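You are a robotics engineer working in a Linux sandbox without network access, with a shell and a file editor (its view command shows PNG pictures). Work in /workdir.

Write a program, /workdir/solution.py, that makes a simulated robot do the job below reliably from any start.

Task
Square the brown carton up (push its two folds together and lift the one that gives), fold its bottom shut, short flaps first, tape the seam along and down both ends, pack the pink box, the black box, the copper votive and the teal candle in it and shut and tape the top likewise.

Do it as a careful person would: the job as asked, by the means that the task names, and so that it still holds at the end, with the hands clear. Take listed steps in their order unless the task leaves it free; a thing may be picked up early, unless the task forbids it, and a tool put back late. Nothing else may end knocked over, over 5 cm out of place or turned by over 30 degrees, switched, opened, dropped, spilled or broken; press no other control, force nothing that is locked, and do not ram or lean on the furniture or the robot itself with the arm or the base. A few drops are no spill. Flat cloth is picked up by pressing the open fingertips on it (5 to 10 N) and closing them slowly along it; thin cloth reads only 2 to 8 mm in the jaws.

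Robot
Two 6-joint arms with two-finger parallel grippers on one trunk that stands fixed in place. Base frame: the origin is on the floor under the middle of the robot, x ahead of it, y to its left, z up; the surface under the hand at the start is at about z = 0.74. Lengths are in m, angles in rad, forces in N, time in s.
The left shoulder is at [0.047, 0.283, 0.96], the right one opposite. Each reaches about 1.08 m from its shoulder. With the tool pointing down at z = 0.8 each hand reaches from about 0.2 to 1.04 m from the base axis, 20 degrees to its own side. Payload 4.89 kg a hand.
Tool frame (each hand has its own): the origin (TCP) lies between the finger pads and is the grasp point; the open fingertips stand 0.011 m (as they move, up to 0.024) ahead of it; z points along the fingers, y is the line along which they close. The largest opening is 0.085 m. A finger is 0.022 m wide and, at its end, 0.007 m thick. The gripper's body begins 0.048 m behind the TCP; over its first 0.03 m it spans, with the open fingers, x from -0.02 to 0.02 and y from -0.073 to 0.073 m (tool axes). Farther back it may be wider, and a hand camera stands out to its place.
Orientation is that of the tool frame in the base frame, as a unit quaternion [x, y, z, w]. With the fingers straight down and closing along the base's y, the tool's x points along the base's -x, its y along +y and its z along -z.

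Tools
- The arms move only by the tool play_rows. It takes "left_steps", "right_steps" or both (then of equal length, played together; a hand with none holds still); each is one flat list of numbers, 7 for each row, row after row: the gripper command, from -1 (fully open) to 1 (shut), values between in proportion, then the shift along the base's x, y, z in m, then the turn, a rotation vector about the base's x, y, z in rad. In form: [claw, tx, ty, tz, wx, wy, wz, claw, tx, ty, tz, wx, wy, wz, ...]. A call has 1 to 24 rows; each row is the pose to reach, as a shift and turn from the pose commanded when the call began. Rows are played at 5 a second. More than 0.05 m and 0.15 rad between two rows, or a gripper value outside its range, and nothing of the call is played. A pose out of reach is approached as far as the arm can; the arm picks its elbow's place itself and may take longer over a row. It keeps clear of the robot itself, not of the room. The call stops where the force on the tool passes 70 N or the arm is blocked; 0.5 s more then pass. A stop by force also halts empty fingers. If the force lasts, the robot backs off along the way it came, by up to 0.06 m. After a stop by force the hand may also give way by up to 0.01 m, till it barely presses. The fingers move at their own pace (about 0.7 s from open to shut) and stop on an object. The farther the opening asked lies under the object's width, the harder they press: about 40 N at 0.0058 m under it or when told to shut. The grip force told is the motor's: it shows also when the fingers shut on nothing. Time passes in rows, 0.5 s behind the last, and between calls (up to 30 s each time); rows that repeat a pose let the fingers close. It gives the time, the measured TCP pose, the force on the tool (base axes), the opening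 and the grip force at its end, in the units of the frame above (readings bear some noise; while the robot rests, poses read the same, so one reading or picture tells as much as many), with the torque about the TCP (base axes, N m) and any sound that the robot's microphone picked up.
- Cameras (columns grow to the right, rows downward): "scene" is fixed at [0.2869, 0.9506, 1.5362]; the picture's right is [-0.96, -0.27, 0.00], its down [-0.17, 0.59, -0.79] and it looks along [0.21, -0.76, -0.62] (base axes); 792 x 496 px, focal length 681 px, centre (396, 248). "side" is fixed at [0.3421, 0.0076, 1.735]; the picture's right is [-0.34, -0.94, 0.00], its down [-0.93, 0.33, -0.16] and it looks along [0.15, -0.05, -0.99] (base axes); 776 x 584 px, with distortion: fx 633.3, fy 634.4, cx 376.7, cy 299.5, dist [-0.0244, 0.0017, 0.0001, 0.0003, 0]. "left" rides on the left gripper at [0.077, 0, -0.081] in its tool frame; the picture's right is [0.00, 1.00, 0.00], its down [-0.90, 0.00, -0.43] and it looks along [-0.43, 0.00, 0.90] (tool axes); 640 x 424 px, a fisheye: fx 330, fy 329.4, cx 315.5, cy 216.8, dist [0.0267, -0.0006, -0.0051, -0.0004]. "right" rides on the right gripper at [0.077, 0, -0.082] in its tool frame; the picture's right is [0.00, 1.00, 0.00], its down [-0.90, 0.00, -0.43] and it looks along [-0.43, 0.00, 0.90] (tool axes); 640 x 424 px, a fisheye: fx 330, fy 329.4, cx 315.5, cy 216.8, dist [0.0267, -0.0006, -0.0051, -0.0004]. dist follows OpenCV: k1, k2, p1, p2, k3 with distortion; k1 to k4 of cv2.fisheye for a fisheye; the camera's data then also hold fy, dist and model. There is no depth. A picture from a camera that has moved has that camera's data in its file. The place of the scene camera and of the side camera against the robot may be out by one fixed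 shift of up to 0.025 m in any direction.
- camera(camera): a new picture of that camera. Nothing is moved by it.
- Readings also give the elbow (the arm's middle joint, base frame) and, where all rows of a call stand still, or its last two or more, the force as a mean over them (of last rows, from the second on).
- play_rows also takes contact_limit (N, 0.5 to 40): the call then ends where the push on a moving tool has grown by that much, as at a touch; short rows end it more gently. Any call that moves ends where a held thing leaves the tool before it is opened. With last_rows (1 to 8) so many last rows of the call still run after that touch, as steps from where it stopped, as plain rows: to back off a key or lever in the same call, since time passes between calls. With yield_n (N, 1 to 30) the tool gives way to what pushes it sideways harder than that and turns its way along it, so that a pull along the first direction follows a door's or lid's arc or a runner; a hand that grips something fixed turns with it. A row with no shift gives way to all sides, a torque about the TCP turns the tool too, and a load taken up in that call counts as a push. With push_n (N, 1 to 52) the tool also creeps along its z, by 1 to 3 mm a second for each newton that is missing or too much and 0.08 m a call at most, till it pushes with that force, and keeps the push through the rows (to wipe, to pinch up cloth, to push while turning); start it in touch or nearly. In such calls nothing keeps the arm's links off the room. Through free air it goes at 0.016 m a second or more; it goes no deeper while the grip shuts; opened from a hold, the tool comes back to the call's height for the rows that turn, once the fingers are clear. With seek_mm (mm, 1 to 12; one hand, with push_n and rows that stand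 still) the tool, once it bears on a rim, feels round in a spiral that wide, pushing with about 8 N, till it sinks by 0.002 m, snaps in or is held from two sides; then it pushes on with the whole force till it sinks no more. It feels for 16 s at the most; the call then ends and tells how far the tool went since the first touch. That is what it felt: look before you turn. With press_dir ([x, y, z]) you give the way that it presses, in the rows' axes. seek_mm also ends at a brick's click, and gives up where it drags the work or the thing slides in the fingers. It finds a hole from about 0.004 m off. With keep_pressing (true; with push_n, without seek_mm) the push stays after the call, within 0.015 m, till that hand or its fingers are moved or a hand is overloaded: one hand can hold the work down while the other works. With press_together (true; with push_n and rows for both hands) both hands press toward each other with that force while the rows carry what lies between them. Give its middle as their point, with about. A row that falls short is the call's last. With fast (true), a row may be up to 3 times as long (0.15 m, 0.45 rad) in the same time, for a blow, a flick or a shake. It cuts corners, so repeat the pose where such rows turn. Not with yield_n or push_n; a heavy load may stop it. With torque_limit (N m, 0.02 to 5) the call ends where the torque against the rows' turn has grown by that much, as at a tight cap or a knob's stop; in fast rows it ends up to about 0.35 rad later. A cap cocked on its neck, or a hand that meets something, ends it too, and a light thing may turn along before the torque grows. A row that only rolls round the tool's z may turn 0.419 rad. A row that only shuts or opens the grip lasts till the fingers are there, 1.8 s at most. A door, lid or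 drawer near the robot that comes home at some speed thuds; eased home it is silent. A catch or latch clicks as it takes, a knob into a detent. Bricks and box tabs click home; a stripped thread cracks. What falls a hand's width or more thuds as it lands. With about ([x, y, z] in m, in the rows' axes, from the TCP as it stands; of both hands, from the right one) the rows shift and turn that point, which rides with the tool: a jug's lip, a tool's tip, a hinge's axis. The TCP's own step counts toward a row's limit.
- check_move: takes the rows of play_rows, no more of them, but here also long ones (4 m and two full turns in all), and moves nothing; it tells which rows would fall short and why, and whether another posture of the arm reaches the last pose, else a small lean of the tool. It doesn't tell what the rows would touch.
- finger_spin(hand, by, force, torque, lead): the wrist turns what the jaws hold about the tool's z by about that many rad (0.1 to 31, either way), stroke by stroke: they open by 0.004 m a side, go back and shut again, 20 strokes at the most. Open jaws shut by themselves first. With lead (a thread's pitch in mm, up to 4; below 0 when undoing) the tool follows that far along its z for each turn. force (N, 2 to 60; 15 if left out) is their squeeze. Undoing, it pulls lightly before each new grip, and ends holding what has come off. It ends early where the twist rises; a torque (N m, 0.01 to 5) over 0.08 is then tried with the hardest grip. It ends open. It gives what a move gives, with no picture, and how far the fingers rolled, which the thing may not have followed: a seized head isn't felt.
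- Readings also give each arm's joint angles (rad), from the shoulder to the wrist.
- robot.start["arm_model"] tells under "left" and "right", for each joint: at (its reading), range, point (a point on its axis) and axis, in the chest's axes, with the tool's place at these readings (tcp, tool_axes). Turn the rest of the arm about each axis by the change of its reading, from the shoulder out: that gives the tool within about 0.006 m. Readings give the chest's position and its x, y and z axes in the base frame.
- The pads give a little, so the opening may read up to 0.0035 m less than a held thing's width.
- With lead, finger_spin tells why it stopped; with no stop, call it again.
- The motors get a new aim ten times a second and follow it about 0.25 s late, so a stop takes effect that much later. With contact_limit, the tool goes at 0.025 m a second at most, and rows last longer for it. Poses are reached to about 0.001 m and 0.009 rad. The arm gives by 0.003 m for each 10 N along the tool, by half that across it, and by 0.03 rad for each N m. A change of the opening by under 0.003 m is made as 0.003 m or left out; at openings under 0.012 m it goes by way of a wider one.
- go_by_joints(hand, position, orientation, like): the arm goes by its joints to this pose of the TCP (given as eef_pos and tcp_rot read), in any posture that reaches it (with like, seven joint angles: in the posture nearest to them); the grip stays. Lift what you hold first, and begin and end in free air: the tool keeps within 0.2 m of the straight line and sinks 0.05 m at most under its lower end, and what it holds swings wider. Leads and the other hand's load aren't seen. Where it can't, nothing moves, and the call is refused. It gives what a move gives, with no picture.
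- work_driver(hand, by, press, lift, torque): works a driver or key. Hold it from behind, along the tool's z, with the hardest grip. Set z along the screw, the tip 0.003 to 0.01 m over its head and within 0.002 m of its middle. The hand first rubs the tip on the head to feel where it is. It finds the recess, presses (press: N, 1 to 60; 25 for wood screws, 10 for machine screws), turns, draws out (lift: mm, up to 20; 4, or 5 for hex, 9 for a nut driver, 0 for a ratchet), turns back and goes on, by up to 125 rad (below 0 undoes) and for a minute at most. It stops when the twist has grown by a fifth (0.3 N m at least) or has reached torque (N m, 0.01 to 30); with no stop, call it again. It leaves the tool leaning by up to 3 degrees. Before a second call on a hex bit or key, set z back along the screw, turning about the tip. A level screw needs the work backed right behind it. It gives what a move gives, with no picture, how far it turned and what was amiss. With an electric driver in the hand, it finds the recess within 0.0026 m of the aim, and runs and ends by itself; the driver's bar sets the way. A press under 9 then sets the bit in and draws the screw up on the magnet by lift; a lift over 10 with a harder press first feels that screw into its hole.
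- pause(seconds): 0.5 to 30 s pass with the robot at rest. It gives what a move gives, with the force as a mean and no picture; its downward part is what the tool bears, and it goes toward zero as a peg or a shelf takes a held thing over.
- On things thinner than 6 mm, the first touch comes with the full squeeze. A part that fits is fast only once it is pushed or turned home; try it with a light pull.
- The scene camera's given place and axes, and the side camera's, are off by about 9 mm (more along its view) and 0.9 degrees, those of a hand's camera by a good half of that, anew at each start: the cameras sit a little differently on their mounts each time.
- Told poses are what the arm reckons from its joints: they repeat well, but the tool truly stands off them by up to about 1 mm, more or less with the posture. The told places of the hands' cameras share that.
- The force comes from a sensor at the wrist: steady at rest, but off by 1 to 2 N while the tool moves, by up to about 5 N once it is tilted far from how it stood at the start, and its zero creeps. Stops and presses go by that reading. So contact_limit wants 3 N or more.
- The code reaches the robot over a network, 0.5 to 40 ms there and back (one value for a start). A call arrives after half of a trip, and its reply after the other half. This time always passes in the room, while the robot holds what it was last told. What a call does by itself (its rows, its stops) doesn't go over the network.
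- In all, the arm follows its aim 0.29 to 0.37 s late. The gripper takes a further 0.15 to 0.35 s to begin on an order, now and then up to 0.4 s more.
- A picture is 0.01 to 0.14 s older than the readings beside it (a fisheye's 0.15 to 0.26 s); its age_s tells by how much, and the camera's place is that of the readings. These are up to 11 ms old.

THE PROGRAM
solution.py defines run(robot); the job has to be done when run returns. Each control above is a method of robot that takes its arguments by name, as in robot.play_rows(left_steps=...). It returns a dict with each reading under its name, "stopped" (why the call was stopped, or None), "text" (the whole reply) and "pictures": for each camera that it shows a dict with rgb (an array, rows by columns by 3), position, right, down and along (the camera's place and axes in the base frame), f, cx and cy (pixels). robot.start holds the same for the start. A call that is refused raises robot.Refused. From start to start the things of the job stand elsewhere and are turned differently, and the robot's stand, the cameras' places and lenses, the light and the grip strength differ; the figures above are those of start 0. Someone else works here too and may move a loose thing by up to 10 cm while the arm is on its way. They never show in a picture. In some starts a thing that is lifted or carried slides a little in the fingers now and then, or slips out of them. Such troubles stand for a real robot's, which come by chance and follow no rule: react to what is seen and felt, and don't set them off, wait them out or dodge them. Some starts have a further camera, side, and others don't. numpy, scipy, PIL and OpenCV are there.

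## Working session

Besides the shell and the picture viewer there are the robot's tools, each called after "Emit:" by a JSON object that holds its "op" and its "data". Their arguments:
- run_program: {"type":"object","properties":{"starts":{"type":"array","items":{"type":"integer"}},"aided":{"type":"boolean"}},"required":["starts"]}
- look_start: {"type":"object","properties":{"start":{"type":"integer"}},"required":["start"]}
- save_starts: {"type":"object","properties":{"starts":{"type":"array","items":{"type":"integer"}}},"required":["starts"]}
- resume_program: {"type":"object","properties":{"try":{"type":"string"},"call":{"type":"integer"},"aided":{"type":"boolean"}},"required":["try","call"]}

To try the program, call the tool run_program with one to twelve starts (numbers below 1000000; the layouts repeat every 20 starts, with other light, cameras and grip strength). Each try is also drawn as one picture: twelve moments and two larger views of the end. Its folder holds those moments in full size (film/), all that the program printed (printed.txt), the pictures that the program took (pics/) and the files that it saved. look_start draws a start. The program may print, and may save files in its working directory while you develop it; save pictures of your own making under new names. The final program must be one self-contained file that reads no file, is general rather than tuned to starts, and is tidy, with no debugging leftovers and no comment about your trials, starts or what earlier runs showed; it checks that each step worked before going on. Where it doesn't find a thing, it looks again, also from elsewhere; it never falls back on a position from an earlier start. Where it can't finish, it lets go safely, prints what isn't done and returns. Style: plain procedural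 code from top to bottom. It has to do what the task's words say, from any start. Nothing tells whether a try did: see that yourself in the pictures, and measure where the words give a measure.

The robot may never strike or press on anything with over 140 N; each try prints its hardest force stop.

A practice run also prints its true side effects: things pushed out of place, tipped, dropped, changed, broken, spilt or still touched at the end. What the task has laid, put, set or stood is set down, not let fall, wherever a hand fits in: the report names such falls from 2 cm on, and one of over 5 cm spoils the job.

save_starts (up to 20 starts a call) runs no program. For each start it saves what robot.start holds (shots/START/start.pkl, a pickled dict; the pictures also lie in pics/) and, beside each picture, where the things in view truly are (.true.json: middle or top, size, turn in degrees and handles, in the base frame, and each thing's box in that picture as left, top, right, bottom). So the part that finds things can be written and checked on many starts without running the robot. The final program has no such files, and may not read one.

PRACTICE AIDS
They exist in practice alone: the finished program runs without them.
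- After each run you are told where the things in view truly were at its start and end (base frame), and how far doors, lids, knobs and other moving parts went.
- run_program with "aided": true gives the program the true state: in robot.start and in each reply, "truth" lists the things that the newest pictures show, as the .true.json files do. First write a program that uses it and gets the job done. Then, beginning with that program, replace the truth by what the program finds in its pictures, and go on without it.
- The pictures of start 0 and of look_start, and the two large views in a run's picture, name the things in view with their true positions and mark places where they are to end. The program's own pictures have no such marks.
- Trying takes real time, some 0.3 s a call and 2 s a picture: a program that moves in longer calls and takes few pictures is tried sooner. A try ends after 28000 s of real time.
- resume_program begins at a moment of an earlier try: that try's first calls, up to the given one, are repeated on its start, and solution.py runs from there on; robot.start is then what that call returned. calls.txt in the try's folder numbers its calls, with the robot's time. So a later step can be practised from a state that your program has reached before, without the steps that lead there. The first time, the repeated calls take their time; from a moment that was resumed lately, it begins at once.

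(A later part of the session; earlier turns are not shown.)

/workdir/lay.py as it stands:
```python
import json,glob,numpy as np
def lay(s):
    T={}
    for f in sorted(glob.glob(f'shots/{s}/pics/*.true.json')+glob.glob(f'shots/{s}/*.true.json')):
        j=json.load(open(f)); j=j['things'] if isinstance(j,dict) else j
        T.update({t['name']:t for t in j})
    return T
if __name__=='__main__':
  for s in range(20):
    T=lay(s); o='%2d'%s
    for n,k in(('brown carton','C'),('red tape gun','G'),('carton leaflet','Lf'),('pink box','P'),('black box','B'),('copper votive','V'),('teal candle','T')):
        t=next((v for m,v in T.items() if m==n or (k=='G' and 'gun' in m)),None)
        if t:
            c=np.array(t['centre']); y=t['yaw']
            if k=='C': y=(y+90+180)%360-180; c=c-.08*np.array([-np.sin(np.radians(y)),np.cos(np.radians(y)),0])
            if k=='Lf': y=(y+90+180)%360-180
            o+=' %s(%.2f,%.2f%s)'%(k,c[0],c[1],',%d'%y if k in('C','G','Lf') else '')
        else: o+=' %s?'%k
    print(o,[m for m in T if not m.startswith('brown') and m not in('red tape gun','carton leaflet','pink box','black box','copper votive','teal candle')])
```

```bash
cd /workdir && cat src/p4_moves.py src/p5_find.py src/p9_run.py src/x_dev.py
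```

```text
# ---------------------------------------------------------------- the hands' paths, in the carton's own frame
# x runs along the seam, y to the left and z up from the table. A path is a list of (left, right) tool poses.

AWAY = tool((0.5, 0.55, 1.22), -Z, -X)
ROLLER = vec(0.1415, -0.0505, 0)
GUN_LEAN, GUN_SAG = 25, 41
GUN_BALLS = vec([(0.1415, -0.0505, z, 0.016) for z in (-0.015, 0.015)] + [(0.1, -0.03, 0, 0.03), (0.038, 0.009, 0, 0.06)]
                + [(x, -0.018, 0, 0.017) for x in (-0.145, -0.12, -0.095)])
GUN_BALLS[:, 2] += 0.029
SPOTS = {'pink box': (0.036, 0.029, 0.028, 4), 'black box': (-0.036, -0.031, 0.025, 4),
         'copper votive': (0.038, -0.048, 0.026, 10), 'teal candle': (-0.038, 0.046, 0.024, 10)}


def touching(point, normal, z, x, gap=0.0):
    """The pose in which the shut fingertips, or with a gap the one on the normal's side, touch a face at this point."""
    axes = tool(point, z, x)[:3, :3]
    thick = 0.0035 if gap else 0.007
    return tip(point + normal * (0.011 * abs(normal @ axes[:, 0]) + thick * abs(normal @ axes[:, 1])), z, x, gap)


def on_flap(out, hinge, bend, radius, face=1):
    """A point on the outer (or inner) face of the flap on that side, and the face's normal."""
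    half, height = (LONG, hinge - 0.0035) if out[0] else (SHORT, hinge)
    normal = face * (out * cos(bend) + Z * sin(bend))
    return out * (half - radius * sin(bend)) + Z * (height + radius * cos(bend)) + 0.0018 * normal, normal


def slide_pair(height):
    """Both hands, shut, over the flat carton's walls."""
    return [tip((0, side * 0.1, height), lean(10, side * Y), -X) for side in (1, -1)]


def at_fold(side, y, z, tilt):
    return tool((0, y, z), lean(tilt, side * Y), Y) @ shift(side * 0.011, 0, -tip_ahead(0.05))


def squaring_pair(angle, squeeze):
    """Both hands at the flat carton's folds when its short walls stand at this angle, pushed together by so much."""
    left = vec(0.185 - 0.16 * (1 - cos(min(angle, 90))), 0.0033)
    foot = left - (0.21, 0)
    right = foot + 0.16 * vec(-cos(angle), sin(angle))
    inward = squeeze * unit(left - right)
    sink = np.interp(angle, (30, 45), (0, 0.015))
    right += sink * (vec(sin(6), -1) if angle < 84 else vec(cos(angle), -sin(angle)))
    return [at_fold(1, left[0] - inward[0], left[1], np.interp(angle, (45, 100), (6, 30))), at_fold(-1, *(right + inward), 6)]


def pinch_pair(slant, back=0.0):
    """Both hands on the short bottom flaps of the sleeve, or so far short of them."""
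    return [tool((side * LONG, 0, 0.2435), (0, cos(slant), -sin(slant)), Z) @ up(-back) for side in (1, -1)]


def carry_frames(start, end, middle, height):
    """Frames that lift the carton, turn it about its middle with that at this height, and set it down."""
    first, last = start @ shift(middle), end @ shift(middle)
    high = [up(TABLE + height - T[2, 3]) @ T for T in (first, last)]
    return [T @ shift(-vec(middle)) for T in [first] + [blend(*high, k) for k in np.linspace(0, 1, 9)] + [last]]


def upend_frames(lying, standing):
    return carry_frames(lying @ LYING, standing, (0, 0, 0.1315), 0.185)


def short_flaps_path(hinge, splay):
    """Both hands, shut, fold the short flaps against each other."""
    path = [[shift(0, 0.03, 0) @ touching(*on_flap(side * X, hinge, bend, radius), lean(tilt, side * X), Y)
             for side, tilt in ((1, min(30 + 0.3 * bend, 42)), (-1, 30))]
            for bend, radius in ((0, 0.061), (12, 0.061), (25, 0.061), (40, 0.061), (58, 0.056), (76, 0.049), (90, 0.042))]
    outside = [shift(side * (0.012 + FLAP * sin(splay)), 0, 0) @ T for side, T in zip((1, -1), path[0])]
    return [[up(0.05) @ T for T in outside], outside] + path


def straddle_path(hinge):
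    """The open right hand folds the near flap again and comes down on both short flaps."""
    return [shift(0.046, -0.018, 0) @ touching(*on_flap(-X, hinge, bend, 0.061), lean(7, -Y), Y, WIDE) for bend in (15, 30, 45, 60, 75, 94)]


def left_flap_path(hinge, splay):
    path = [shift(-0.045, 0, 0) @ touching(*on_flap(Y, hinge, bend, radius), lean(45, Y), Y)
            for bend, radius in ((0, 0.065), (15, 0.065), (30, 0.065), (45, 0.063), (60, 0.058), (75, 0.052), (90, 0.046))]
    outside = shift(0, 0.012 + FLAP * sin(splay), -0.005) @ path[0]
    return [shift(0, 0.01, 0.045) @ outside, outside] + path


def right_flap_path(hinge, splay):
    """The half-open right hand folds the right flap and comes down on both long flaps."""
    path = [shift(0.06, 0.0335, 0) @ touching(*on_flap(-Y, hinge, bend, 0.0485), lean(20, X), -X, 0.06) for bend in range(0, 91, 15)]
    outside = shift(0, -0.012 - FLAP * sin(splay), 0) @ path[0]
    return [up(0.06) @ outside, outside] + path


def side_hold(hinge):
    return tip((-0.02, -0.062, hinge), lean(42, (-0.35, -1, 0)), vec(-1, 0.35, 0))


def gun_grip(slant):
    """The left hand on the gun's handle, in the frame of the gun as it lies."""
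    return tool((-0.052, -0.018, 0.029), lean(slant, -X), -X)


def taping_pose(hinge, x, z, pitch, twist=0):
    """The left hand when the gun's roller is at x and so far over the hinges, with the gun pitched head forward.

    The hand is pitched on by twist about its grip, which presses the roller on an end wall."""
    axes = np.c_[(sin(pitch), 0, -cos(pitch)), (-cos(pitch), 0, -sin(pitch)), Y]
    hand = pose(vec(x, 0, hinge + z) - axes @ (ROLLER + 0.029 * Z), axes) @ gun_grip(GUN_LEAN)
    return turn(Y, -twist, hand[:3, 3]) @ hand


def truing_pose(hinge, gap):
    """The left hand when the side of the gun's head is at this distance from the carton's left wall."""
    return shift(0, SHORT + 0.031 + gap, 0) @ taping_pose(hinge, 0.01, -0.03, -5)


def gun_load(*slants):
    return np.concatenate([carried(inv(gun_grip(slant)), GUN_BALLS) for slant in slants])


def squeeze_pair(frame, point, gap, spread):
    """Both hands' fingertips at this distance from the long walls, either side of a point of the carton."""
    middle = apply(frame, point)
    return [tip(middle + side * (SHORT + 0.0018 + gap) * Y, (0.707 * cos(spread), -side * sin(spread), -0.707 * cos(spread)),
                side * Y * (1 if spread < 40 else -1), 0.06) @ shift(0.011 if spread < 40 else -0.011, 0, 0) for side in (1, -1)]


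# The taped carton's frame as it stands bottom up, lies on its end and stands upright, and where it is squeezed.
TUMBLES = [np.eye(4), shift(-0.093, 0, 0.1088) @ turn(Y, 90), shift(0, 0, 0.186) @ turn(Y, 180)]
SQUEEZED = [(0, 0, 0.13), (0, 0, 0.12)]


def tumble_path(k, start, end, spread, gap):
    """Both hands' poses through the k-th quarter turn, from carton frame start to end, and the carton's frames."""
    frames = carry_frames(start @ TUMBLES[k], end @ TUMBLES[k + 1], (0, 0, 0.093), 0.165)
    grips = [inv(TUMBLES[k]) @ T for T in squeeze_pair(TUMBLES[k], SQUEEZED[k], gap, spread)]
    return [[frame @ T for T in grips] for frame in frames], frames


def splay_path(out):
    """Both hands, shut, bend two opposite top flaps outward."""
    aside = np.cross(Z, out) * (0.02 if out[0] else -0.03)
    path = [[shift(side * aside) @ touching(*on_flap(side * out, UPRIGHT, bend, 0.066, -1), lean(12, side * out), side * out)
             for side in (1, -1)] for bend in (0, -12, -24, -36, -48)]
    inside = [shift(-side * 0.012 * out) @ T for side, T in zip((1, -1), path[0])]
    return [[up(0.045) @ T for T in inside], inside] + path


def good_grip(name):
    """The right hand on a good, in the good's frame; it leans toward its camera, which is on the good's +x side."""
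    _, _, width, height = GOODS[name]
    return tip((0, 0, height - SPOTS[name][2]), lean(SPOTS[name][3], X), X, width)


def packed_pose(name):
    x, y = SPOTS[name][:2]
    return shift(x, y, 0.0075) @ turn(Z, -90 * np.sign(y))


def box_balls(x, y, z0, z1):
    """Small balls over the faces of a box."""
    cells = vec(list(itertools.product(range(5), range(4), range(5))))
    cells = cells[((cells == 0) | (cells == (4, 3, 4))).any(1)]
    return np.c_[cells / (4, 3, 4) * (2 * x, 2 * y, z1 - z0) + (-x, -y, z0), np.full(len(cells), 0.004)]


# ---------------------------------------------------------------- finding the things

# For each hand's camera: where it is, the spot of the table that it looks at, and the side of its picture's foot.
SURVEY = [(((0.38, 0.35, 1.3), (0.62, 0.35), 0), ((0.32, -0.18, 1.3), (0.55, -0.15), 0)),
          (((0.55, 0.24, 1.26), (0.6, -0.1), -75), ((0.5, -0.25, 1.36), (0.6, -0.42), -70)),
          (((0.55, 0.42, 1.28), (0.65, 0.55), 70), ((0.55, -0.14, 1.26), (0.6, 0.18), 75)),
          (((0.56, 0.25, 1.23), (0.56, 0.2), 0), ((0.54, -0.14, 1.23), (0.54, -0.12), 0))]

# name: tone, shape, the faces to search by, step, yaws, inset, and the least score and share of outline that will do
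SOUGHT = {
    'flat': ('card', flat_shape, [rectangle(-0.131, 0.131, -0.183, 0.183, 0.008)], 0.02, range(-88, 89, 8), 0.015, 0.45, 0.6),
    'table': ('grey', table_shape, table_shape(), 0.02, range(-60, 31, 5), 0.02, 0.15, 0.25),
    'leaflet': ('paper', leaflet_shape, leaflet_shape(), 0.02, range(-66, 37, 6), 0.012, 0.1, 0.3),
    'gun': ('red', gun_shape, gun_shape()[:2], 0.012, range(-120, 121, 10), 0.009, 0.35, 0.55),
}


def values_of(T):
    return vec(T[0, 3], T[1, 3], heading(T))


def table_places(step, near=None):
    """Places to search: all over the table, or round a pose."""
    places = grid(0.6, 0.1, 0.6, 0.7, step) if near is None else grid(*near[:2, 3], 0.13, 0.13, step)
    if 'table' not in W['things']:
        return places
    local = apply(inv(W['things']['table']), places)
    return places[(local[:, :2] > 0).all(1) & (local[:, :2] < (0.62, 1.1)).all(1)]


def find(name, views, near=None):
    """The pose of a thing in these views, sought everywhere or round near; None if it is not to be seen."""
    if name in GOODS:
        return find_good(name, views, near)
    kind, shape, faces, step, yaws, inset, least_score, least_share = SOUGHT[name]
    places = table_places(step, near)
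    if name == 'table':
        places = grid(0.32, -0.25, 0.28, 0.26, step)
        views = cover(views, [apply(W['things']['flat'], rectangle(-0.15, 0.15, -0.2, 0.2, 0.005))])
    guess, score = search(faces, kind, views, places, yaws, inset)
    values, share = fit(shape, kind, views, guess)
    trace(name, values, score, share)
    return flat_pose(*values) if score > least_score and share > least_share else None


def find_good(name, views, near):
    kind, length, _, _ = GOODS[name]
    faces = good_shape(name)
    places = table_places(0.01, near)
    places = places[norm(places - W['base']['right'], axis=1) < 0.97]
    if 'leaflet' in W['things']:
        views = cover(views, [apply(W['things']['leaflet'], face) for face in leaflet_shape()])
    spots = np.c_[places + 0.005 * Z, np.full(len(places), 0.01)][:, None]
    places = places[ball_gap(spots, [W['blocks'][other] for other in ('carton', 'gun', 'leaflet') if other in W['blocks']]) > 0]
    best, merit = None, 0
    for _ in range(3):
        guess, score = search(faces[:1], kind, views, places, range(0, 180, 15) if length else [0], 0.009)
        yaws = guess[2] + np.arange(-24, 25, 6) if length else [0]
        start, _ = search(faces[:1], 'any', views, grid(*guess[:2], 0.024, 0.024, 0.004), yaws, 0.003)
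        values, share = fit(lambda: faces, 'any', views, start, reaches=(3, 3))
        trace(name, values, score, share)
        if share > 0.65 and score > 0.12 and share + score > merit:
            best, merit = flat_pose(values[0], values[1], values[2] if length else 0), share + score
        if merit > 1.2 or score < 0.12:
            break
        places = places[norm(places[:, :2] - guess[:2], axis=1) > 0.03]
    return best


# state: the carton's own frame in its frame on the table, its upper hinges' height, its upper flaps' bend and how sure that is
STATES = {'lying': (LYING, BOTTOM_UP, 0, 3), 'sleeve': (np.eye(4), BOTTOM_UP, 0, 8), 'bottom shut': (np.eye(4), BOTTOM_UP, 90, 0.5),
          'on end': (TUMBLES[1], BOTTOM_UP, 90, 0.5), 'open': (np.eye(4), UPRIGHT, 0, 8), 'splayed': (np.eye(4), UPRIGHT, -22, 8),
          'top shut': (np.eye(4), UPRIGHT, 90, 0.5), 'bottom sprung': (np.eye(4), BOTTOM_UP, 45, 2), 'top sprung': (np.eye(4), UPRIGHT, 45, 2)}


def carton_faces(state, shear, *bends):
    return [apply(STATES[state][0], face) for face in carton_shape(STATES[state][1], shear, *bends)]


def find_carton(state, views):
    """The share of the carton's outline that is seen if it is in this state, and its x, y, yaw, shear and bends."""
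    near = W['things']['carton']
    usual, trust = [0] + [STATES[state][2]] * 4, [5] + [STATES[state][3]] * 4
    guess, score = search(carton_faces(state, *usual), 'card', views, grid(*near[:2, 3], 0.144, 0.144, 0.012),
                          heading(near) + np.arange(-48, 49, 6), 0.01, near)
    values, share = fit(lambda *own: carton_faces(state, *own), 'card', views, (*guess, *usual), trust, (14, 10, 6, 3, 3))
    trace(state, values, score, share)
    return share, values


def place_carton(state, T, *own):
    own = own or [0] + [STATES[state][2]] * 4
    W['things']['carton'], W['shear'], W['bends'] = T, own[0], vec(own[1:])
    W['blocks']['carton'] = hull(T, np.concatenate(carton_faces(state, *own)))


def vantage(hand, target, distance, swing=0, other=None):
    """A pose with room from which the hand's camera looks down at the target, from its own side if it can.

    The other hand is at the poses other meanwhile, if they are given."""
    wanted = SIDE[hand] * (125 + swing)
    options = sorted(itertools.product(range(0, 360, 15), (50, 60, 70, 80), (1, 1.2)),
                     key=lambda o: abs(wrap(o[0] - wanted)) + 1.5 * abs(o[1] - 58) + 100 * o[2])
    poses = vec([viewpoint(hand, target + scale * distance * vec(cos(around) * cos(high), sin(around) * cos(high), sin(high)),
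                           target, -vec(cos(around), sin(around), 0)) for around, high, scale in options])
    q = {hand: solve_joints(hand, poses)[:, None]}
    if other is not None:
        second = HANDS[hand == 'left']
        q[second] = solve_joints(second, np.reshape(other, (1, -1, 4, 4)))
    free = room(q, obstacles(), dict.fromkeys(HANDS, WIDE), W['load'], only=hand).min(1)
    if free.max() < 0:
        raise Stuck('no place to look from')
    return poses[np.argmax(free >= min(0.04, free.max()))]


def inspect(target, distance, swing, hands):
    """Two pictures of a spot: one from each hand, or from two places of one hand."""
    views = []
    for aside in (0, -55)[:3 - len(hands)]:
        poses = {hand: W['aim'][hand] for hand in HANDS if hand not in hands}
        for hand in hands:
            poses[hand] = vantage(hand, target, distance, swing + aside, poses.get(HANDS[hand == 'left']))
        travel(**{hand: poses[hand] for hand in hands})
        views += [look(hand) for hand in hands]
    return views


def see_carton(*states, hands=HANDS):
    """Look at the carton, from elsewhere if need be; note where it is and return which of these states it is in."""
    middle = apply(W['things']['carton'], 0.1 * Z)
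    for distance, swing, least in ((0.42, 0, 0.5), (0.5, 35, 0.46), (0.55, -30, 0.42)):
        views = inspect(middle, distance, swing, hands)
        share, values, state = max(((*find_carton(state, views), state) for state in states), key=lambda found: found[0])
        if share > least:
            place_carton(state, flat_pose(*values[:3]), *values[3:])
            return state
    return None


def hands_for(name):
    return ['right'] if name in GOODS else ['left'] if name == 'gun' else HANDS


def find_again(name):
    """Look for a thing that may not be where it was: round that place, then from farther off and everywhere."""
    last = W['things'][name]
    for distance, swing, near in ((0.34, 0, last), (0.4, 60, last), (0.45, 30, None), (0.55, -30, None)):
        found = find(name, inspect(last[:3, 3], distance, swing, hands_for(name)), near)
        if found is not None:
            return place_thing(name, found)
    raise Stuck('the %s is not to be found' % ('carton' if name == 'flat' else name))


def same_place(a, b, slack=1):
    return norm(a[:3, 3] - b[:3, 3]) < 0.01 * slack and abs(wrap(heading(a) - heading(b), 180)) < 8 * slack


def still_there(name):
    """Take a last look from where the hands hover, and from elsewhere in doubt; note where the thing is."""
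    last, hovering = W['things'][name], {hand: W['aim'][hand] for hand in hands_for(name)}
    found = find(name, [look(hand) for hand in hovering], last)
    if found is not None and same_place(found, last):
        place_thing(name, found)
        return True
    find_again(name)
    if same_place(W['things'][name], last):
        travel(**hovering)
    return same_place(W['things'][name], last)


def survey():
    must(move(*[up(max(0, 1.13 - W['aim'][hand][2, 3])) @ W['aim'][hand] for hand in HANDS]), 'raising the hands')
    W['blocks']['unknown'] = block(shift(0.9, 0, 0), (1.3, 2, 1.05))
    views = []
    for aside in (0, 0.06, -0.05):
        for pair in SURVEY:
            travel(*[viewpoint(hand, vec(eye) + aside * X, (*spot, TABLE), vec(cos(foot), sin(foot), 0))
                     for hand, (eye, spot, foot) in zip(HANDS, pair)])
            views += [look(hand) for hand in HANDS]
        calibrate(views)
        W['things'] = {}
        for name in (*SOUGHT, *GOODS):
            found = find(name, views)
            if found is None:
                break
            place_thing(name, found)
        else:
            del W['blocks']['unknown']
            return
    raise Stuck('not found: ' + name)



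# ---------------------------------------------------------------- the job

STEPS = [('find the things', survey),
         ('square the carton up', square_up),
         ('stand it on end', stand_on_end),
         ('fold its bottom shut', lambda: fold_flaps(BOTTOM_UP)),
         ('tape its bottom', lambda: tape_seam(BOTTOM_UP)),
         ('turn it upright', turn_over),
         ('spread its top flaps', splay_flaps),
         ('pack the goods', pack_goods),
         ('fold its top shut', lambda: fold_flaps(UPRIGHT)),
         ('tape its top', lambda: tape_seam(UPRIGHT))]


def let_go():
    """Put down what is held, as far as that can be done, and take the hands off the work."""
    chores = []
    if 'left' in W['load'] and holds_gun():
        chores += [clear_gun, return_gun]
    if 'right' in W['load'] and gripping('right'):
        chores.append(put_down)
    chores += [lambda: move(right=nudged('right', 0.08 * Z), contact_limit=15), lambda: move(left=nudged('left', 0.08 * Z), contact_limit=15)]
    for chore in chores:
        try:
            chore()
        except (Stuck, W['robot'].Refused) as why:
            print('While letting go:', why)


def run(robot):
    start_up(robot)
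    for i, (_, step) in enumerate(STEPS):
        try:
            step()
        except (Stuck, robot.Refused) as why:
            let_go()
            print('Stopped: %s. Not done: %s.' % (why, '; '.join(what for what, _ in STEPS[i:])))
            return
    print('The carton is set up, packed and taped.')

import pickle, copy, traceback, time as _time
DEV = dict(log=open('log.txt', 'w'), pics=[], states={}, truth={})
np.set_printoptions(suppress=True, precision=3, linewidth=200)


def trace(*a):
    def f(x):
        if np.shape(x) == (4, 4):
            return '(%.3f %.3f %.3f | %.1f)' % (*x[:3, 3], heading(x))
        return np.round(x * 1.0, 3) if isinstance(x, (float, np.ndarray, np.floating)) else x
    print('%6.1f' % W['reply']['time'], *[f(x) for x in a], file=DEV['log'], flush=True)


def snapshot(name):
    DEV['states'][name] = copy.deepcopy({k: v for k, v in W.items() if k != 'robot'})
    pickle.dump(DEV['states'], open('state.pkl', 'wb'))


class Proxy:
    def __init__(self, robot):
        self.r, self.start, self.Refused = robot, robot.start, robot.Refused

    def __getattr__(self, name):
        def call(**k):
            r = getattr(self.r, name)(**k)
            if name == 'camera':
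                p = r['pictures'][k['camera']]
                t = r.get('truth') or []
                t = {x['name']: x for x in (t['things'] if isinstance(t, dict) else t)}
                DEV['truth'].update(t)
                DEV['pics'].append(dict({a: b for a, b in p.items() if a != 'rgb'}, hand=k['camera'], at=dict(W['at']), truth=t, t=W['reply']['time'],
                                        reply=W['reply'], askew=W['askew'], things=dict(W['things']), blocks=dict(W['blocks'])))
                pickle.dump(DEV['pics'], open('views.pkl', 'wb'))
                c = t.get('brown carton')
                g = t.get('red tape gun')
                if g and 'left' in W['load'] and len(W['load']) == 1:
                    G = inv(W['at']['left'] @ inv(gun_grip(GUN_LEAN)))
                    m = apply(G, g['centre']) - 0.029 * Z
                    d = m + 0.029 * Z - apply(G, g['handles'][0])
                    trace('gun off', (m * 1000).round(), 'twist %.1f lean %.1f' % (np.degrees(np.arctan2(d[2], d[0])), np.degrees(np.arctan2(d[1], d[0])) - 10.8), W['reply']['left_ft_torque'])
                if c:
                    trace('  pic', len(DEV['pics']) - 1, k['camera'], 'TRUE', c['centre'], c.get('yaw'), c.get('tilt'),
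                          ' '.join('%s=%d' % (''.join(w[0] for w in n.split()[2:]), x['now']) for n, x in sorted(t.items()) if 'now' in x and 'carton' in n))
                else:
                    trace('  pic', len(DEV['pics']) - 1, k['camera'])
            else:
                extra = ' | '.join(l for l in r['text'].split('\n') if not l.startswith(('left_', 'right_', 'time', 'chest', 'left joints', 'right joints')))
                print('%6.1f' % r['time'], '   .', *['%s%s F%s o%.0f' % (h[0], np.round(vec(r[h + '_eef_pos']) * 1000).astype(int).tolist(), r[h + '_contact_force'], r[h + '_opening'] * 1000) + ('g%.0f' % r[h + '_finger_force'] if r[h + '_finger_force'] > 2 and r[h + '_opening'] > .001 else '')
                                                 for h in HANDS], extra[:230], file=DEV['log'], flush=True)
                if DEV.get('spy'):
                    note(r)
                    self.camera(camera='scene')
            return r
        return call


def run(robot):
    if not STATE:
        start_up(Proxy(robot))
    else:
        W['robot'] = Proxy(robot)
        W.update(pickle.loads(__import__('zlib').decompress(__import__('base64').b64decode(STATE))))
    for i, (what, step) in list(enumerate(STEPS))[FIRST:LAST]:
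        snapshot(i)
        DEV['spy'] = i in SPY
        trace('=====', i, what)
        try:
            step()
        except (Exception, SystemExit) as why:
            print('FAILED', i, what, repr(why)[:200], 't=%.0f' % W['reply']['time'])
            trace(traceback.format_exc())
            W['robot'].camera(camera='scene')
            isinstance(why, SystemExit) or let_go()
            break
    else:
        snapshot(i + 1)
        print('done', i, 't=%.0f' % W['reply']['time'])
    W['robot'].camera(camera='scene')
```

```bash
cd /workdir && cat src/p6_plan.py; cat mk; cat sub.py; cat dev.py
```

```text
# ---------------------------------------------------------------- choosing where to work

def leg(left=None, right=None, gaps=(0, 0), load=None):
    """A stretch of work to be checked for room: each hand's poses and opening, and what the left hand carries.

    A left hand with no poses waits at AWAY."""
    poses = {hand: np.reshape(T, (-1, 4, 4)) for hand, T in zip(HANDS, (left, right)) if T is not None}
    return poses, dict(zip(HANDS, gaps)), {'left': load}


def least_room(frames, legs, blocks, least=None):
    """For each frame, the least room that the arms have on these legs; frames with none are not followed up."""
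    least = np.full(len(frames), 0.04) if least is None else least.copy()
    for poses, gaps, loads in legs:
        alive = np.flatnonzero(least > 0)
        for part in np.array_split(alive, len(alive) // 400 + 1) if len(alive) else ():
            q = {hand: solve_joints(hand, frames[part, None] @ T) for hand, T in poses.items()}
            free = room({'left': solve_joints('left', AWAY), **q}, blocks, gaps, loads).min(1)
            for angles in q.values():
                free[(np.abs(np.diff(angles, axis=1)) > 2.6).any((1, 2))] = -1
            least[part] = np.minimum(least[part], free)
    return least


def low_balls(legs, bulk):
    """Those balls, of the hands on these legs and of the carton's bulk, that come low enough to meet a good."""
    balls = np.concatenate([bulk] + [carried(T, hand_balls(gaps[hand])).reshape(-1, 4) for poses, gaps, _ in legs for hand, T in poses.items()])
    return balls[balls[:, 2] - balls[:, 3] < 0.085]


def goods_near(balls, margin):
    """For each good, whether it stands within this margin of balls[..., n, 4]."""
    return np.stack([ball_gap(balls, [W['blocks'][name]]) < margin for name in GOODS], -1)


def table_room(frames, x, y):
    """How far a rectangle of these half sizes stays inside the table's front and right edges."""
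    corners = carried(inv(W['things']['table']) @ frames, np.c_[rectangle(-x, x, -y, y, 0), np.zeros(4)])
    return corners[..., :2].min((-1, -2))


def closing_legs(hinge, splay):
    short, straddle = short_flaps_path(hinge, splay), straddle_path(hinge)
    left, right = left_flap_path(hinge, splay), right_flap_path(hinge, splay)
    return [leg(*zip(*short[:2], short[-1])), leg(short[-1][0], [straddle[0], straddle[-1]], (0, WIDE)),
            leg(left[:2] + left[-1:], straddle[-1], (0, WIDE)), leg(left[-1], right[:2] + right[-1:], (0, 0.06))]


def taping_legs(hinge):
    first = [taping_pose(hinge, *at) for at in ((-0.145, 0.01, 15), (-0.135, -0.059, 15), (-0.045, 0.012, -3))]
    second = [taping_pose(hinge, *at) for at in ((-0.04, 0.012, -5), (0.09, 0.012, -52), (0.125, -0.056, -52), (0.125, -0.056, -35), (0.155, -0.05, -35))]
    return [leg(second, side_hold(hinge), (0.022, 0), gun_load(GUN_LEAN)),
            leg(first, right_flap_path(hinge, 0)[-1], (0.022, 0.06), gun_load(GUN_LEAN)),
            leg([truing_pose(hinge, gap) for gap in (0.07, 0)], right_flap_path(hinge, 0)[-1], (0.022, 0.06), gun_load(GUN_LEAN))]


def tumble_legs(spread):
    base = up(TABLE)
    paths = [inv(base) @ tumble_path(k, base, base, spread, 0.012)[0][::5] for k in (1, 0)]
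    return [leg(*zip(up(0.06) @ path[0], *path), gaps=(0.06, 0.06)) for path in paths]


def packing_legs():
    splays = [leg(*zip(*splay_path(out)[::6])) for out in (X, Y)]
    return splays + [leg(right=[up(h) @ packed_pose(name) @ good_grip(name) for h in (0, 0.2)], gaps=(0, 0.055)) for name in GOODS]


def stations():
    """Where to fold, tape and pack the carton, best first; with the way to squeeze it there and the low balls of that work."""
    places = grid(0.54, 0.08, 0.2, 0.2, 0.02)
    frames = vec([pose(place) @ turn(Z, yaw) for place in places for yaw in range(-8, 49, 8)])
    fixed = obstacles('carton', *GOODS)
    bulk = np.r_[box_balls(0.125, 0.1, 0.01, 0.26), box_balls(0.145, 0.12, 0.15, 0.19), box_balls(0.145, 0.09, 0.02, 0.2)]
    least = np.minimum(table_room(frames, 0.115, 0.09), ball_gap(carried(frames, bulk), fixed)).clip(max=0.02)
    for hinge, spin in ((UPRIGHT, 0), (BOTTOM_UP, 0), (BOTTOM_UP, 4)):
        least = least_room(frames @ turn(Z, spin), taping_legs(hinge), obstacles('carton', 'gun', *GOODS), least)
    least = least_room(frames, closing_legs(UPRIGHT, 25) + closing_legs(BOTTOM_UP, 0) + packing_legs(), fixed, least)
    options = []
    for spread in (45, 32):
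        free = least_room(frames, tumble_legs(spread), fixed, least)
        around = uniform_filter(free.clip(0).reshape(21, 21, -1), 3, mode='constant').ravel()
        balls = low_balls(tumble_legs(spread) + taping_legs(BOTTOM_UP), bulk)
        for i in np.flatnonzero(free > 0):
            placed = carried(frames[i], balls)
            options.append((free[i] + around[i] - 0.006 * goods_near(placed, 0.012).sum(), frames[i], spread, placed))
    return [option[1:] for option in sorted(options, key=lambda option: -option[0])]


def upend_room(lying, station, slant, blocks):
    """The least room while the sleeve is taken from where it lies to the station, and the low balls of that."""
    frames = upend_frames(lying, station)
    pairs = [[frames[0] @ T for T in pinch_pair(slant, 0.065)]] + [[frame @ T for T in pinch_pair(slant)] for frame in frames[:2] + frames[3::2] + frames[-1:]]
    legs = [leg(*zip(*pairs, [station @ T for T in pinch_pair(slant, 0.06)]), gaps=(0.03, 0.03))]
    bulk = carried(vec(frames), box_balls(0.11, 0.085, 0.002, 0.26))
    free = min(least_room(np.eye(4)[None], legs, blocks)[0], ball_gap(bulk[1:], blocks).min())
    lowered = [({hand: up(-TABLE) @ T for hand, T in poses.items()}, gaps, loads) for poses, gaps, loads in legs]
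    return free, low_balls(lowered, bulk[1:].reshape(-1, 4) - (0, 0, TABLE, 0)) + (0, 0, TABLE, 0)


def best_upending(lying, station, blocks):
    """That room and those balls for the best slant of the hands, and the slant."""
    return max(((*upend_room(lying, station, slant, blocks), slant) for slant in (45, 55, 65)), key=lambda found: min(found[0], 0.02))


SQUARED = shift(0, -0.095, 0)


def choose_opening_place(flat, station, taken):
    """Where to square the flat carton up, as near as may be to where it lies.

    Also returns the goods in the way of that, and the low balls of that and of standing the carton on end."""
    frames = vec([pose(place) @ turn(Z, heading(flat) + spin) for place in grid(*flat[:2, 3], 0.16, 0.14, 0.02) for spin in range(-32, 33, 8)])
    way, spin = norm(frames[:, :2, 3] - flat[:2, 3], axis=1), np.tile(np.abs(range(-32, 33, 8)), len(frames) // 9)
    slid = way + spin > 1e-6
    fixed = obstacles('carton', *GOODS)
    sheet = np.c_[np.concatenate([np.linspace(a, b, 14) for face in [rectangle(-0.131, 0.131, -0.185, 0.185, 0.006)]
                                  for a, b in zip(face, np.roll(face, -1, 0))]), np.zeros(56)]
    arcs = [squaring_pair(2, -0.006)] + [squaring_pair(angle, 0) for angle in (14, 45, 100)]
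    legs = [leg(*zip(*arcs), gaps=(0.05, 0.05)), leg(right=[squaring_pair(angle, 0)[1] for angle in (70, 125, 155)], gaps=(0, 0.05))]
    least = np.where(slid, ball_gap(carried(frames, sheet), fixed) - 0.006, 1)
    least = least_room(frames, legs, fixed, np.minimum(least, table_room(frames, 0.07, 0.19)).clip(max=0.02))
    least[slid] = least_room(frames, [leg(*slide_pair(0.01))], fixed, least)[slid] - 0.006
    alive = np.flatnonzero(least > 0.002)
    near = goods_near(carried(frames[alive], low_balls(legs, sheet[:0])), 0.004)
    near[slid[alive]] |= goods_near(carried(frames[alive][slid[alive]], low_balls(legs, sheet)), 0.008)
    for share in (0.25, 0.5, 0.75):
        passing = vec([blend(flat, T, share) for T in frames[alive]]).reshape(-1, 4, 4)
        near |= goods_near(carried(passing, sheet), 0.0) & slid[alive, None]
    costs = slid[alive] + 8 * way[alive] + 0.02 * spin[alive] + 1.5 * (near & ~taken).sum(1) + 60 * (0.012 - least[alive]).clip(0)
    options = []
    for k in np.argsort(costs):
        if options and costs[k] > min(option[0] for option in options):
            break
        frame = frames[alive[k]]
        free, balls = min((best_upending(frame @ SQUARED @ shift(0, aside, 0), station, fixed)[:2] for aside in (-0.025, 0.015)), key=lambda found: found[0])
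        if free > 0.002 and ball_gap(carried(blend(flat, frame, 0.5), sheet), fixed) > -0.002:
            more = goods_near(balls, 0.008) & ~near[k]
            options.append((costs[k] + 1.5 * (more & ~taken).sum() + 100 * max(0.015 - free, 0), frame, near[k],
                            np.r_[balls, carried(frame, low_balls(legs, sheet)), carried(blend(flat, frame, 0.5), sheet)]))
    if not options:
        raise Stuck('no place to square the carton up at')
    return min(options, key=lambda option: option[0])[1:]


def grasp_legs(name, hold):
    return [leg(right=[up(height) @ hold for height in (0, 0.03, 0.08, 0.2)], gaps=(0, GOODS[name][2] + 0.014))]


def choose_grasp(name, odd=False, but=()):
    """How a good is best gripped: its frame, turned, the hand's pose in that frame, and the room there.

    An odd grip, which will not do for packing, may be off the middle, shallow and tilted, and may brush other goods."""
    _, length, _, height = GOODS[name]
    frames = vec([W['things'][name] @ turn(Z, spin) for spin in range(0, 360, 180 if length else 15)])
    oddities = itertools.product((0, -0.01, 0.01, -0.02, 0.02) if length else [0], (0, SPOTS[name][2] - 0.014), (0, -10, 10, -20))
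    options = []
    for offset, rise, tilt in oddities if odd else [(0, 0, 0)]:
        hold = shift(offset, 0, rise) @ turn(Y, tilt, (0, 0, height - SPOTS[name][2])) @ good_grip(name)
        free = least_room(frames, grasp_legs(name, hold), obstacles(name, *but)) + 0.007 * odd
        free = least_room(frames, grasp_legs(name, hold), obstacles(*GOODS, *but), free)
        twist = np.nan_to_num(np.abs(solve_joints('right', frames @ hold)[:, 5]), nan=9)
        merit = np.minimum(free, 0.012) - 0.0005 * twist - 0.1 * abs(offset) - 0.15 * rise - 0.0001 * abs(tilt) - (free < 0.002)
        options += zip(merit, frames, [hold] * len(frames), free)
    return max(options, key=lambda option: option[0])[1:]


def open_carton(station):
    """The room that the carton takes while it is packed."""
    return hull(station, np.concatenate(carton_shape(UPRIGHT, 0, *[-25] * 4)) * (1.06, 1.08, 1))


def choose_parking(name):
    """A spot for a good that is out of the way of all the work, and where it can be set down and gripped again; or None."""
    _, length, width, height = GOODS[name]
    frames = vec([pose(place) @ turn(Z, spin) for place in table_places(0.015) for spin in range(0, 360, 30)])
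    ends = carried(frames, vec([(side * max(length - width, 0) / 2, 0, 0.01, width * (0.65 if length else 0.5)) for side in (1, -1)]))
    local = apply(inv(W['things']['table']), frames[:, :3, 3])
    least = np.min([ball_gap(ends, obstacles(name)) - 0.015, local[:, :2].min(1) - 0.035, 0.56 - local[:, 0]], 0).clip(max=0.012)
    least = least_room(frames, grasp_legs(name, good_grip(name)), obstacles(name) + [open_carton(W['station'])], least)
    least = least_room(frames, grasp_legs(name, choose_grasp(name, True)[1]), obstacles(name), least)
    earlier = [other for other in list(GOODS)[:list(GOODS).index(name)] if other in W['blocks']]
    work = np.concatenate([W['work']] + [carried(np.matmul(*choose_grasp(other, True, ['carton', name])[:2]), hand_balls(GOODS[other][2] + 0.014))
                                         for other in earlier])
    spread = work[:, 3] ** 2 - (work[:, 2] - TABLE - height - 0.01).clip(0) ** 2
    work = np.c_[work[:, :2], np.full(len(work), TABLE + 0.01), np.sqrt(spread.clip(0))][spread > 0]
    for part in np.array_split(np.flatnonzero(least > 0), 20):
        least[part] = np.minimum(least[part], pair_gap(ends[part], work[None]) - 0.01)
    if least.max() <= 0.002:
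        return None
    return frames[np.argmax(np.where(least > 0.002, least - 0.01 * norm(frames[:, :3, 3] - W['things'][name][:3, 3], axis=1), -1))]


def in_the_way(work, margin):
    """For each good, whether it is this near the work's balls or has too little room to be gripped beside the open carton."""
    carton, W['blocks']['carton'] = W['blocks']['carton'], open_carton(W['station'])
    cramped = [choose_grasp(name, but=GOODS)[2] < margin * 0.4 for name in GOODS]
    W['blocks']['carton'] = carton
    return goods_near(work, margin) | cramped


def plan_parking(wanted, urgent):
    """Spots for as many of the wanted goods as can be moved, in the order of moving; each is noted as standing there."""
    waiting, moves = [name for name, flag in zip(GOODS, wanted) if flag], []
    while waiting:
        rooms = {name: choose_grasp(name, True)[2] for name in waiting}
        name = max(waiting, key=lambda name: rooms[name] + (rooms[name] > 0.012 and urgent[list(GOODS).index(name)]))
        waiting.remove(name)
        spot = choose_parking(name) if rooms[name] > 0.002 else None
        if spot is not None:
            moves.append((name, spot))
            place_thing(name, spot)
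    return moves


def plan_clearing(upending):
    """The goods to put aside for the work at the station, with their spots; and whether that leaves none in the way."""
    W['work'] = W['work at the station']
    if upending:
        W['work'] = np.r_[W['work'], best_upending(W['things']['carton'], W['station'], obstacles('carton', *GOODS))[1]]
    things, blocks = dict(W['things']), dict(W['blocks'])
    moves = plan_parking(in_the_way(W['work'], 0.005), goods_near(W['work'], 0.005))
    clear = not goods_near(W['work'], 0).any()
    W.update(things=things, blocks=blocks)
    return moves, clear


def plan_work():
    """Choose the station. Returns where to square the carton up, and the goods to put aside first with their spots."""
    things, blocks = W['things'], W['blocks']
    for W['station'], W['spread'], work in stations()[:12]:
        W.update({'things': dict(things), 'blocks': dict(blocks), 'work at the station': work})
        try:
            place, near, more = choose_opening_place(things['flat'], W['station'], in_the_way(work, 0.012))
            W['work'] = np.r_[work, more]
            moves = plan_parking(in_the_way(work, 0.012) | near | goods_near(more, 0.008), near)
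            place_carton('lying', place @ SQUARED)
            if all(name in dict(moves) for name, flag in zip(GOODS, near) if flag) and plan_clearing(True)[1]:
                return place, moves
        except Stuck:
            continue
        finally:
            W.update(things=things, blocks=blocks)
    raise Stuck('no place to work at')


#!/usr/bin/env python3
"""mk LAST [RUNDIR FIRST] | mk final"""
import sys,pickle,glob,subprocess,base64,zlib,re
a=sys.argv[1:]
s=''.join(open(f).read() for f in sorted(glob.glob('/workdir/src/p[0-9]*.py')))
if a[0]=='final':
    s=re.sub(r'\n *trace\(.*','',s).rstrip()+'\n'
else:
    state,first=None,0
    if len(a)>1:
        d=glob.glob('/workdir/runs/%s*'%a[1])[0]; first=int(a[2]); Wd=pickle.load(open(d+'/state.pkl','rb'))[first]
        c=[l.split() for l in open(d+'/calls.txt')]; c=[x for x in c if float(x[1])<=Wd['reply']['time']+.051 and x[3]!='camera'][-1]
        print('resume',d.split('/')[-1],'call',c); state=base64.b64encode(zlib.compress(pickle.dumps(Wd)))
    s+='\nSTATE, FIRST, LAST, SPY = %r, %d, %d, [%s]\n'%(state,first,int(a[0])+1,__import__('os').environ.get('SPY',''))+open('/workdir/src/x_dev.py').read()+(open('/workdir/'+__import__('os').environ['EXP']).read() if 'EXP' in __import__('os').environ else '')
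open('/workdir/solution.py','w').write(s); compile(s,'solution.py','exec'); subprocess.run('date')
def sub(f,a,b):
    f='/workdir/src/'+f if not f.startswith('/') else f
    s=open(f).read(); assert s.count(a)==1,(f,a,s.count(a)); open(f,'w').write(s.replace(a,b))
def redef(f,first,nxt,new):
    f='/workdir/src/'+f; s=open(f).read(); a=s.index(first); b=s.index(nxt,a+1) if nxt else len(s); open(f,'w').write(s[:a]+new+s[b:])
import pickle,glob,time,json,os,sys
exec(''.join(open(f).read() for f in sorted(glob.glob('/workdir/src/p[0-9]*.py'))))
from lay import lay
class R: pass
def boot(s):
    W.clear(); r=R(); r.start=pickle.load(open(f'/workdir/shots/{s%20}/start.pkl','rb')); start_up(r)
    W['mount']={h:inv(W['at'][h])@camera_pose(r.start['pictures'][h]) for h in HANDS}
    W['askew']={h:np.eye(4) for h in HANDS}
    return r
def survey_views(s):
    if s>9: V=run_views('023_start%d'%s,range(8)); W['things']={}; W['askew']={h:np.eye(4) for h in HANDS}; W['blocks']={k:W['blocks'][k] for k in ('bench','mast','head') if k in W['blocks']}; return V,lay(s)
    boot(s); d=sorted(glob.glob(f'/workdir/runs/02[23]_start{s}'))[-1]; out=pickle.load(open(d+'/views.pkl','rb'))
    fs=[f for f in sorted(glob.glob(d+'/pics/*.png')) if '/000_' not in f]; V=[]; T=lay(s%20)
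    for p,f in zip(out,fs):
        p['rgb']=cv2.imread(f)[:,:,::-1].copy(); W['at']=p['at']; V.append(make_view(p['hand'],p))
        W['mount'][p['hand']]=inv(p['at'][p['hand']])@camera_pose(p)
        t=p['truth']; T.update({x['name']:x for x in (t['things'] if isinstance(t,dict) else t)})
    return V,T
def show(ims,f='/workdir/v/a.png',cols=4,w=480):
    ims=[cv2.resize(np.ascontiguousarray(i),(w,int(w*ims[0].shape[0]/ims[0].shape[1])),interpolation=cv2.INTER_AREA if w<=i.shape[1] else cv2.INTER_CUBIC) for i in ims]
    ims=[i if i.ndim==3 else cv2.cvtColor(i,cv2.COLOR_GRAY2RGB) for i in ims]
    ims+=[ims[0]*0]*(-len(ims)%cols)
    cv2.imwrite(f,np.vstack([np.hstack(ims[i:i+cols]) for i in range(0,len(ims),cols)])[:,:,::-1])
def u8(c,k=140): return np.clip(np.nan_to_num(c*k,nan=0),0,255).astype(np.uint8)
np.set_printoptions(suppress=True,precision=4,linewidth=200)
def draw(v,faces,im=None,col=(0,255,0)):
    im=u8(v['colours']) if im is None else im
    for f in faces:
        b=np.linspace(f,np.roll(f,-1,0),8,axis=1).reshape(-1,3); cv2.polylines(im,[np.round(project(v,b)*16).astype(np.int32)],True,col,1,cv2.LINE_AA,4)
    return im
def crop(im,uv,r): return cv2.getRectSubPix(im,(2*r,2*r),tuple(map(float,np.clip(uv,0,[639,423]))))
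ar=np.arange
def truth_world(s):
    boot(s)
    for n,T in pickle.load(open('/workdir/v/world%d.pkl'%s,'rb')).items(): place_thing(n,T)
    W['gun home']=W['things']['gun']
def xy(T): return '(%.3f %.3f %.0f)'%(T[0,3],T[1,3],heading(T))

def trace(*a): print('   ',*[np.round(x,3) if isinstance(x,(float,np.ndarray,np.floating)) else x for x in a])
def run_views(d,idx=None):
    d=sorted(glob.glob('/workdir/runs/'+d))[-1]; boot(int(d.split('start')[-1])); out=pickle.load(open(d+'/views.pkl','rb'))
    fs=[f for f in sorted(glob.glob(d+'/pics/*.png')) if '/000_' not in f][-len(out):]; V=[]
    for i,(p,f) in enumerate(zip(out,fs)):
        if (idx is not None and i not in idx) or p['hand']=='scene': continue
        p['rgb']=cv2.imread(f)[:,:,::-1].copy(); W['at']=p['at']; W['reply']=p['reply']; v=make_view(p['hand'],p); v['truth']=p['truth']; V.append(v)
        W['mount'][p['hand']]=inv(p['at'][p['hand']])@camera_pose(p); W['askew']=p['askew']; W['things']=p['things']; W['blocks']=p['blocks']
    return V
def state(d,k):
    d=sorted(glob.glob('/workdir/runs/'+d))[-1]; W.update(pickle.load(open(d+'/state.pkl','rb'))[k])

def why(frame,legs,blocks):
    for k,(poses,gaps,loads) in enumerate(legs):
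        q={h:solve_joints(h,frame@T) for h,T in poses.items()}; b={h:arm_balls(h,q[h],gaps[h],loads.get(h)) for h in q}; d={}
        for h in q:
            lo,hi=W['limits'][h]; sl=np.minimum(q[h]-lo,hi-q[h]).min(0)*.3
            d[h[0]+'j%d'%np.nan_to_num(sl,nan=-1).argmin()]=np.nan_to_num(sl,nan=-1).min()
            d[h[0]+'own']=np.minimum(pair_gap(b[h][...,:5,:],b[h][...,18:,:]),pair_gap(b[h][...,9:17,:],b[h][...,23:,:])+.015).min()
            d[h[0]+'table']=(b[h][...,2]-b[h][...,3]).min()-TABLE+.025
            for n in blocks: d[h[0]+':'+n[:7]]=ball_gap(b[h],[W['blocks'][n]]).min()
        if len(q)==2: d['pair']=pair_gap(b['left'],b['right']).min()
        print('   leg',k,' '.join('%s=%.0f'%(n,v*1000) for n,v in sorted(d.items(),key=lambda x:np.nan_to_num(x[1],nan=-1))[:3] if not v>=.035))
def why2(s,*fr,lim=15):
  import io,contextlib
  truth_world(s); bl=[n for n in W['blocks'] if n!='carton' and n not in GOODS]
  for f in fr:
    F=flat_pose(*f); b=io.StringIO()
    with contextlib.redirect_stdout(b):
        why(F,taping_legs(UPRIGHT)+taping_legs(BOTTOM_UP),[n for n in bl if n!='gun']); why(F,closing_legs(UPRIGHT,25)+closing_legs(BOTTOM_UP,0)+packing_legs()+tumble_legs(32)+tumble_legs(45),bl)
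    names='tU2 tU1 tUt tB2 tB1 tBt cU0 cU1 cU2 cB0 cB1 cB2 spX spY p0 p1 p2 p3 t32b t32a t45b t45a'.split()
    bad=lambda l:[x for x in l.replace(' =','=').split()[2:] if '=' in x and float(x.split('=')[1])<lim]
    print(' ',f,'table %.3f'%table_room(F[None],.11,.085)[0],' | '.join(n+' '+' '.join(bad(l)) for n,l in zip(names,b.getvalue().split('\n')) if bad(l)))
```

```bash
cd /workdir && cat e_w2.py; cat tl; grep -h "tape heard\| wall \|near, top\|gun off\|FAILED" runs/053_start108/log.txt runs/053_start116/log.txt runs/053_start105/log.txt | cut -c1-150
```

```text
def walls(hinge, ends=(-1, 1), hand='right'):
    F = W['things']['carton']
    for e in ends:
        best = None
        for back, aside, high in itertools.product((0.1, 0.13, 0.07), (0, -0.05, 0.05, -0.1, 0.1), (0.08, 0.12, 0.16, 0.2)):
            eye, tg = apply(F, (e * (LONG + back), aside, hinge + high)), apply(F, (e * LONG, 0, hinge - 0.03))
            for turn_ in (0, 60, -60):
                T = viewpoint(hand, eye, tg, turn(Z, turn_)[:3, :3] @ unit((tg - eye) * (1, 1, 0)))
                q = {h: solve_joints(h, T if h == hand else W['aim'][h]) for h in HANDS}
                fr = room(q, obstacles(), dict.fromkeys(HANDS, WIDE), only=hand)
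                c = (high + 0.03) / back + 5 * abs(aside) + abs(turn_) / 200
                if fr > 0.025 and (best is None or c < best[0]):
                    best = c, T
        if best:
            travel(**{hand: best[1]}, **{hand + '_gap': WIDE})
            trace('WALL', e, hinge, len(DEV['pics']))
            look(hand)


def checked(hinge):
    tape_seam(hinge)
    travel(left=AWAY)
    walls(hinge)


STEPS[4] = ('tape its bottom', lambda: checked(BOTTOM_UP))
STEPS[9] = ('tape its top', lambda: checked(UPRIGHT))
_lay = lay_tape


def lay_tape(hinge):
    look('left')
    r = _lay(hinge)
    look('left')
    return r
#!/usr/bin/env python3
"""tl RUN T0 T1: taping log in the carton frame (grip position)"""
import sys,re,glob,pickle,numpy as np
d=glob.glob('/workdir/runs/'+sys.argv[1]+'*')[0]; t0,t1=map(float,sys.argv[2:4]); F=None; out=[]
S=pickle.load(open(d+'/state.pkl','rb'))
for k in (4,9):
    if k in S and S[k]['reply']['time']<=t0+5 or F is None and k in S:
        T=S[k]['things']['carton']; F=(T[0,3],T[1,3],np.degrees(np.arctan2(T[1,0],T[0,0]))); H=922 if k==4 else 845
for l in open(d+'/log.txt'):
    try: t=float(l.split()[0])
    except: continue
    if not t0<=t<=t1 or '  pic' in l: continue
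    m=re.match(r' *[\d.]+ +\. l\[(.*?)\] F\[(.*?)\] o(\S+) r\[(.*?)\] F\[(.*?)\] o(\S+) (.*)',l)
    if not m: print(' '.join(l.split())[:110]); continue
    c,s=np.cos(np.radians(F[2])),np.sin(np.radians(F[2])); R=np.array([[c,s,0],[-s,c,0],[0,0,1]])
    v=lambda x:np.array(x.split(','),float)
    p=R@(v(m.group(1))-(F[0]*1000,F[1]*1000,H)); f=R@v(m.group(2)); g=R@v(m.group(5))
    print('%.0f %d,%d F%.1f,%.1f o%s R%.0f %s'%(t,*p[::2].round(),*f[::2],m.group(3),g[2],m.group(7).replace('heard: ','')[:50]))
 201.1 gun off [ 7. -0.  1.] twist 1.9 lean -0.3 [-0.61, -0.47, -0.07]
 219.3 wall -0.122 11 5.126
 226.5 tape heard 2 0 True
 233.5 tape heard 3 0 True
 256.5 tape heard 6 0 True
 271.6 wall 0.123 11 3.758
 271.6 tape heard 1 0 True
 274.5 near, top, beyond, far -0.122 0.012 0.138 0.123
 276.5 gun off [ 14. -14.   7.] twist 5.1 lean -12.2 [-0.33, -0.92, 0.19]
 632.0 gun off [ 7. -0.  1.] twist -1.0 lean -0.6 [-0.66, -0.36, -0.12]
 652.1 wall -0.12 11 4.808
 659.3 tape heard 2 1 False
 659.3 gun off [11. -0.  0.] twist -2.0 lean 0.1 [-0.7, -0.37, -0.15]
 715.3 gun off [ 7. -1. -0.] twist -0.1 lean -0.5 [-0.63, -0.39, -0.04]
 733.9 wall -0.122 11 4.948
 741.1 tape heard 2 1 False
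 741.1 gun off [11. -0. -1.] twist -1.2 lean -0.0 [-0.7, -0.41, -0.08]
 799.3 gun off [ 8. -1.  1.] twist -0.5 lean -0.6 [-0.69, -0.43, -0.03]
 817.7 wall -0.122 11 4.876
 824.9 tape heard 3 1 False
 824.9 gun off [11. -1.  0.] twist -2.0 lean -0.1 [-0.58, -0.43, 0.04]
 220.4 gun off [ 7. -1.  2.] twist -0.1 lean -0.0 [0.3, -0.03, 0.0]
 238.6 wall -0.121 11 5.954
 245.8 tape heard 2 0 True
 252.8 tape heard 3 0 True
 275.9 tape heard 6 0 True
 288.5 wall 0.126 11 6.435
 288.5 tape heard 1 0 True
 291.4 near, top, beyond, far -0.121 0.015 0.138 0.126
 293.4 gun off [ 14. -14.   7.] twist 2.8 lean -11.2 [0.44, -1.03, -0.02]
 264.4 gun off [ 57.  -1. -10.] twist 10.8 lean -0.7 [-0.23, -0.12, 0.15]
 280.3 wall -0.127 11 5.238
 286.7 tape heard 0 0 False
 286.7 gun off [ 57.   1. -10.] twist 11.3 lean 0.5 [-0.37, 0.73, 0.19]
 350.9 gun off [ 4.  0. -1.] twist 0.3 lean -0.6 [-0.28, -0.08, 0.11]
 364.3 wall -0.122 3.5 6.544
 370.8 tape heard 1 0 True
 378.8 tape heard 3 0 True
 401.1 tape heard 6 0 True
 409.5 wall 0.121 3.5 6.034
 409.5 tape heard 1 0 True
 412.3 near, top, beyond, far -0.122 0.008 0.131 0.121
 415.9 gun off [ 5. -1.  1.] twist 1.0 lean -1.7 [-0.02, -1.32, 0.17]
 752.4 gun off [ 4. -0. -1.] twist 0.2 lean -0.5 [-0.24, -0.09, 0.12]
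 766.6 wall -0.122 3.5 6.888
 773.1 tape heard 1 0 True
 785.1 gun off [ 1.  7. -1.] twist 0.3 lean 8.0 [-0.84, 1.82, 0.07]
 838.5 gun off [ 3. -0. -0.] twist 0.0 lean -0.4 [-0.34, -0.08, 0.1]
 852.7 wall -0.124 3.5 6.858
 859.1 tape heard 2 1 False
 859.1 gun off [10.  1. -1.] twist -1.8 lean 0.6 [-0.27, -0.08, 0.13]
 910.1 gun off [ 4.  0. -1.] twist 0.0 lean -0.6 [-0.25, -0.07, 0.13]
 924.5 wall -0.122 3.5 6.347
 930.9 tape heard 2 0 True
 942.5 tape heard 2 0 True
 963.5 tape heard 6 0 True
 970.7 wall 0.121 3.5 7.026
 970.7 tape heard 1 0 True
 973.5 near, top, beyond, far -0.122 0.006 0.13 0.121
 975.5 gun off [ 6. -2.  1.] twist 1.0 lean -2.3 [-0.16, -1.29, 0.36]
```

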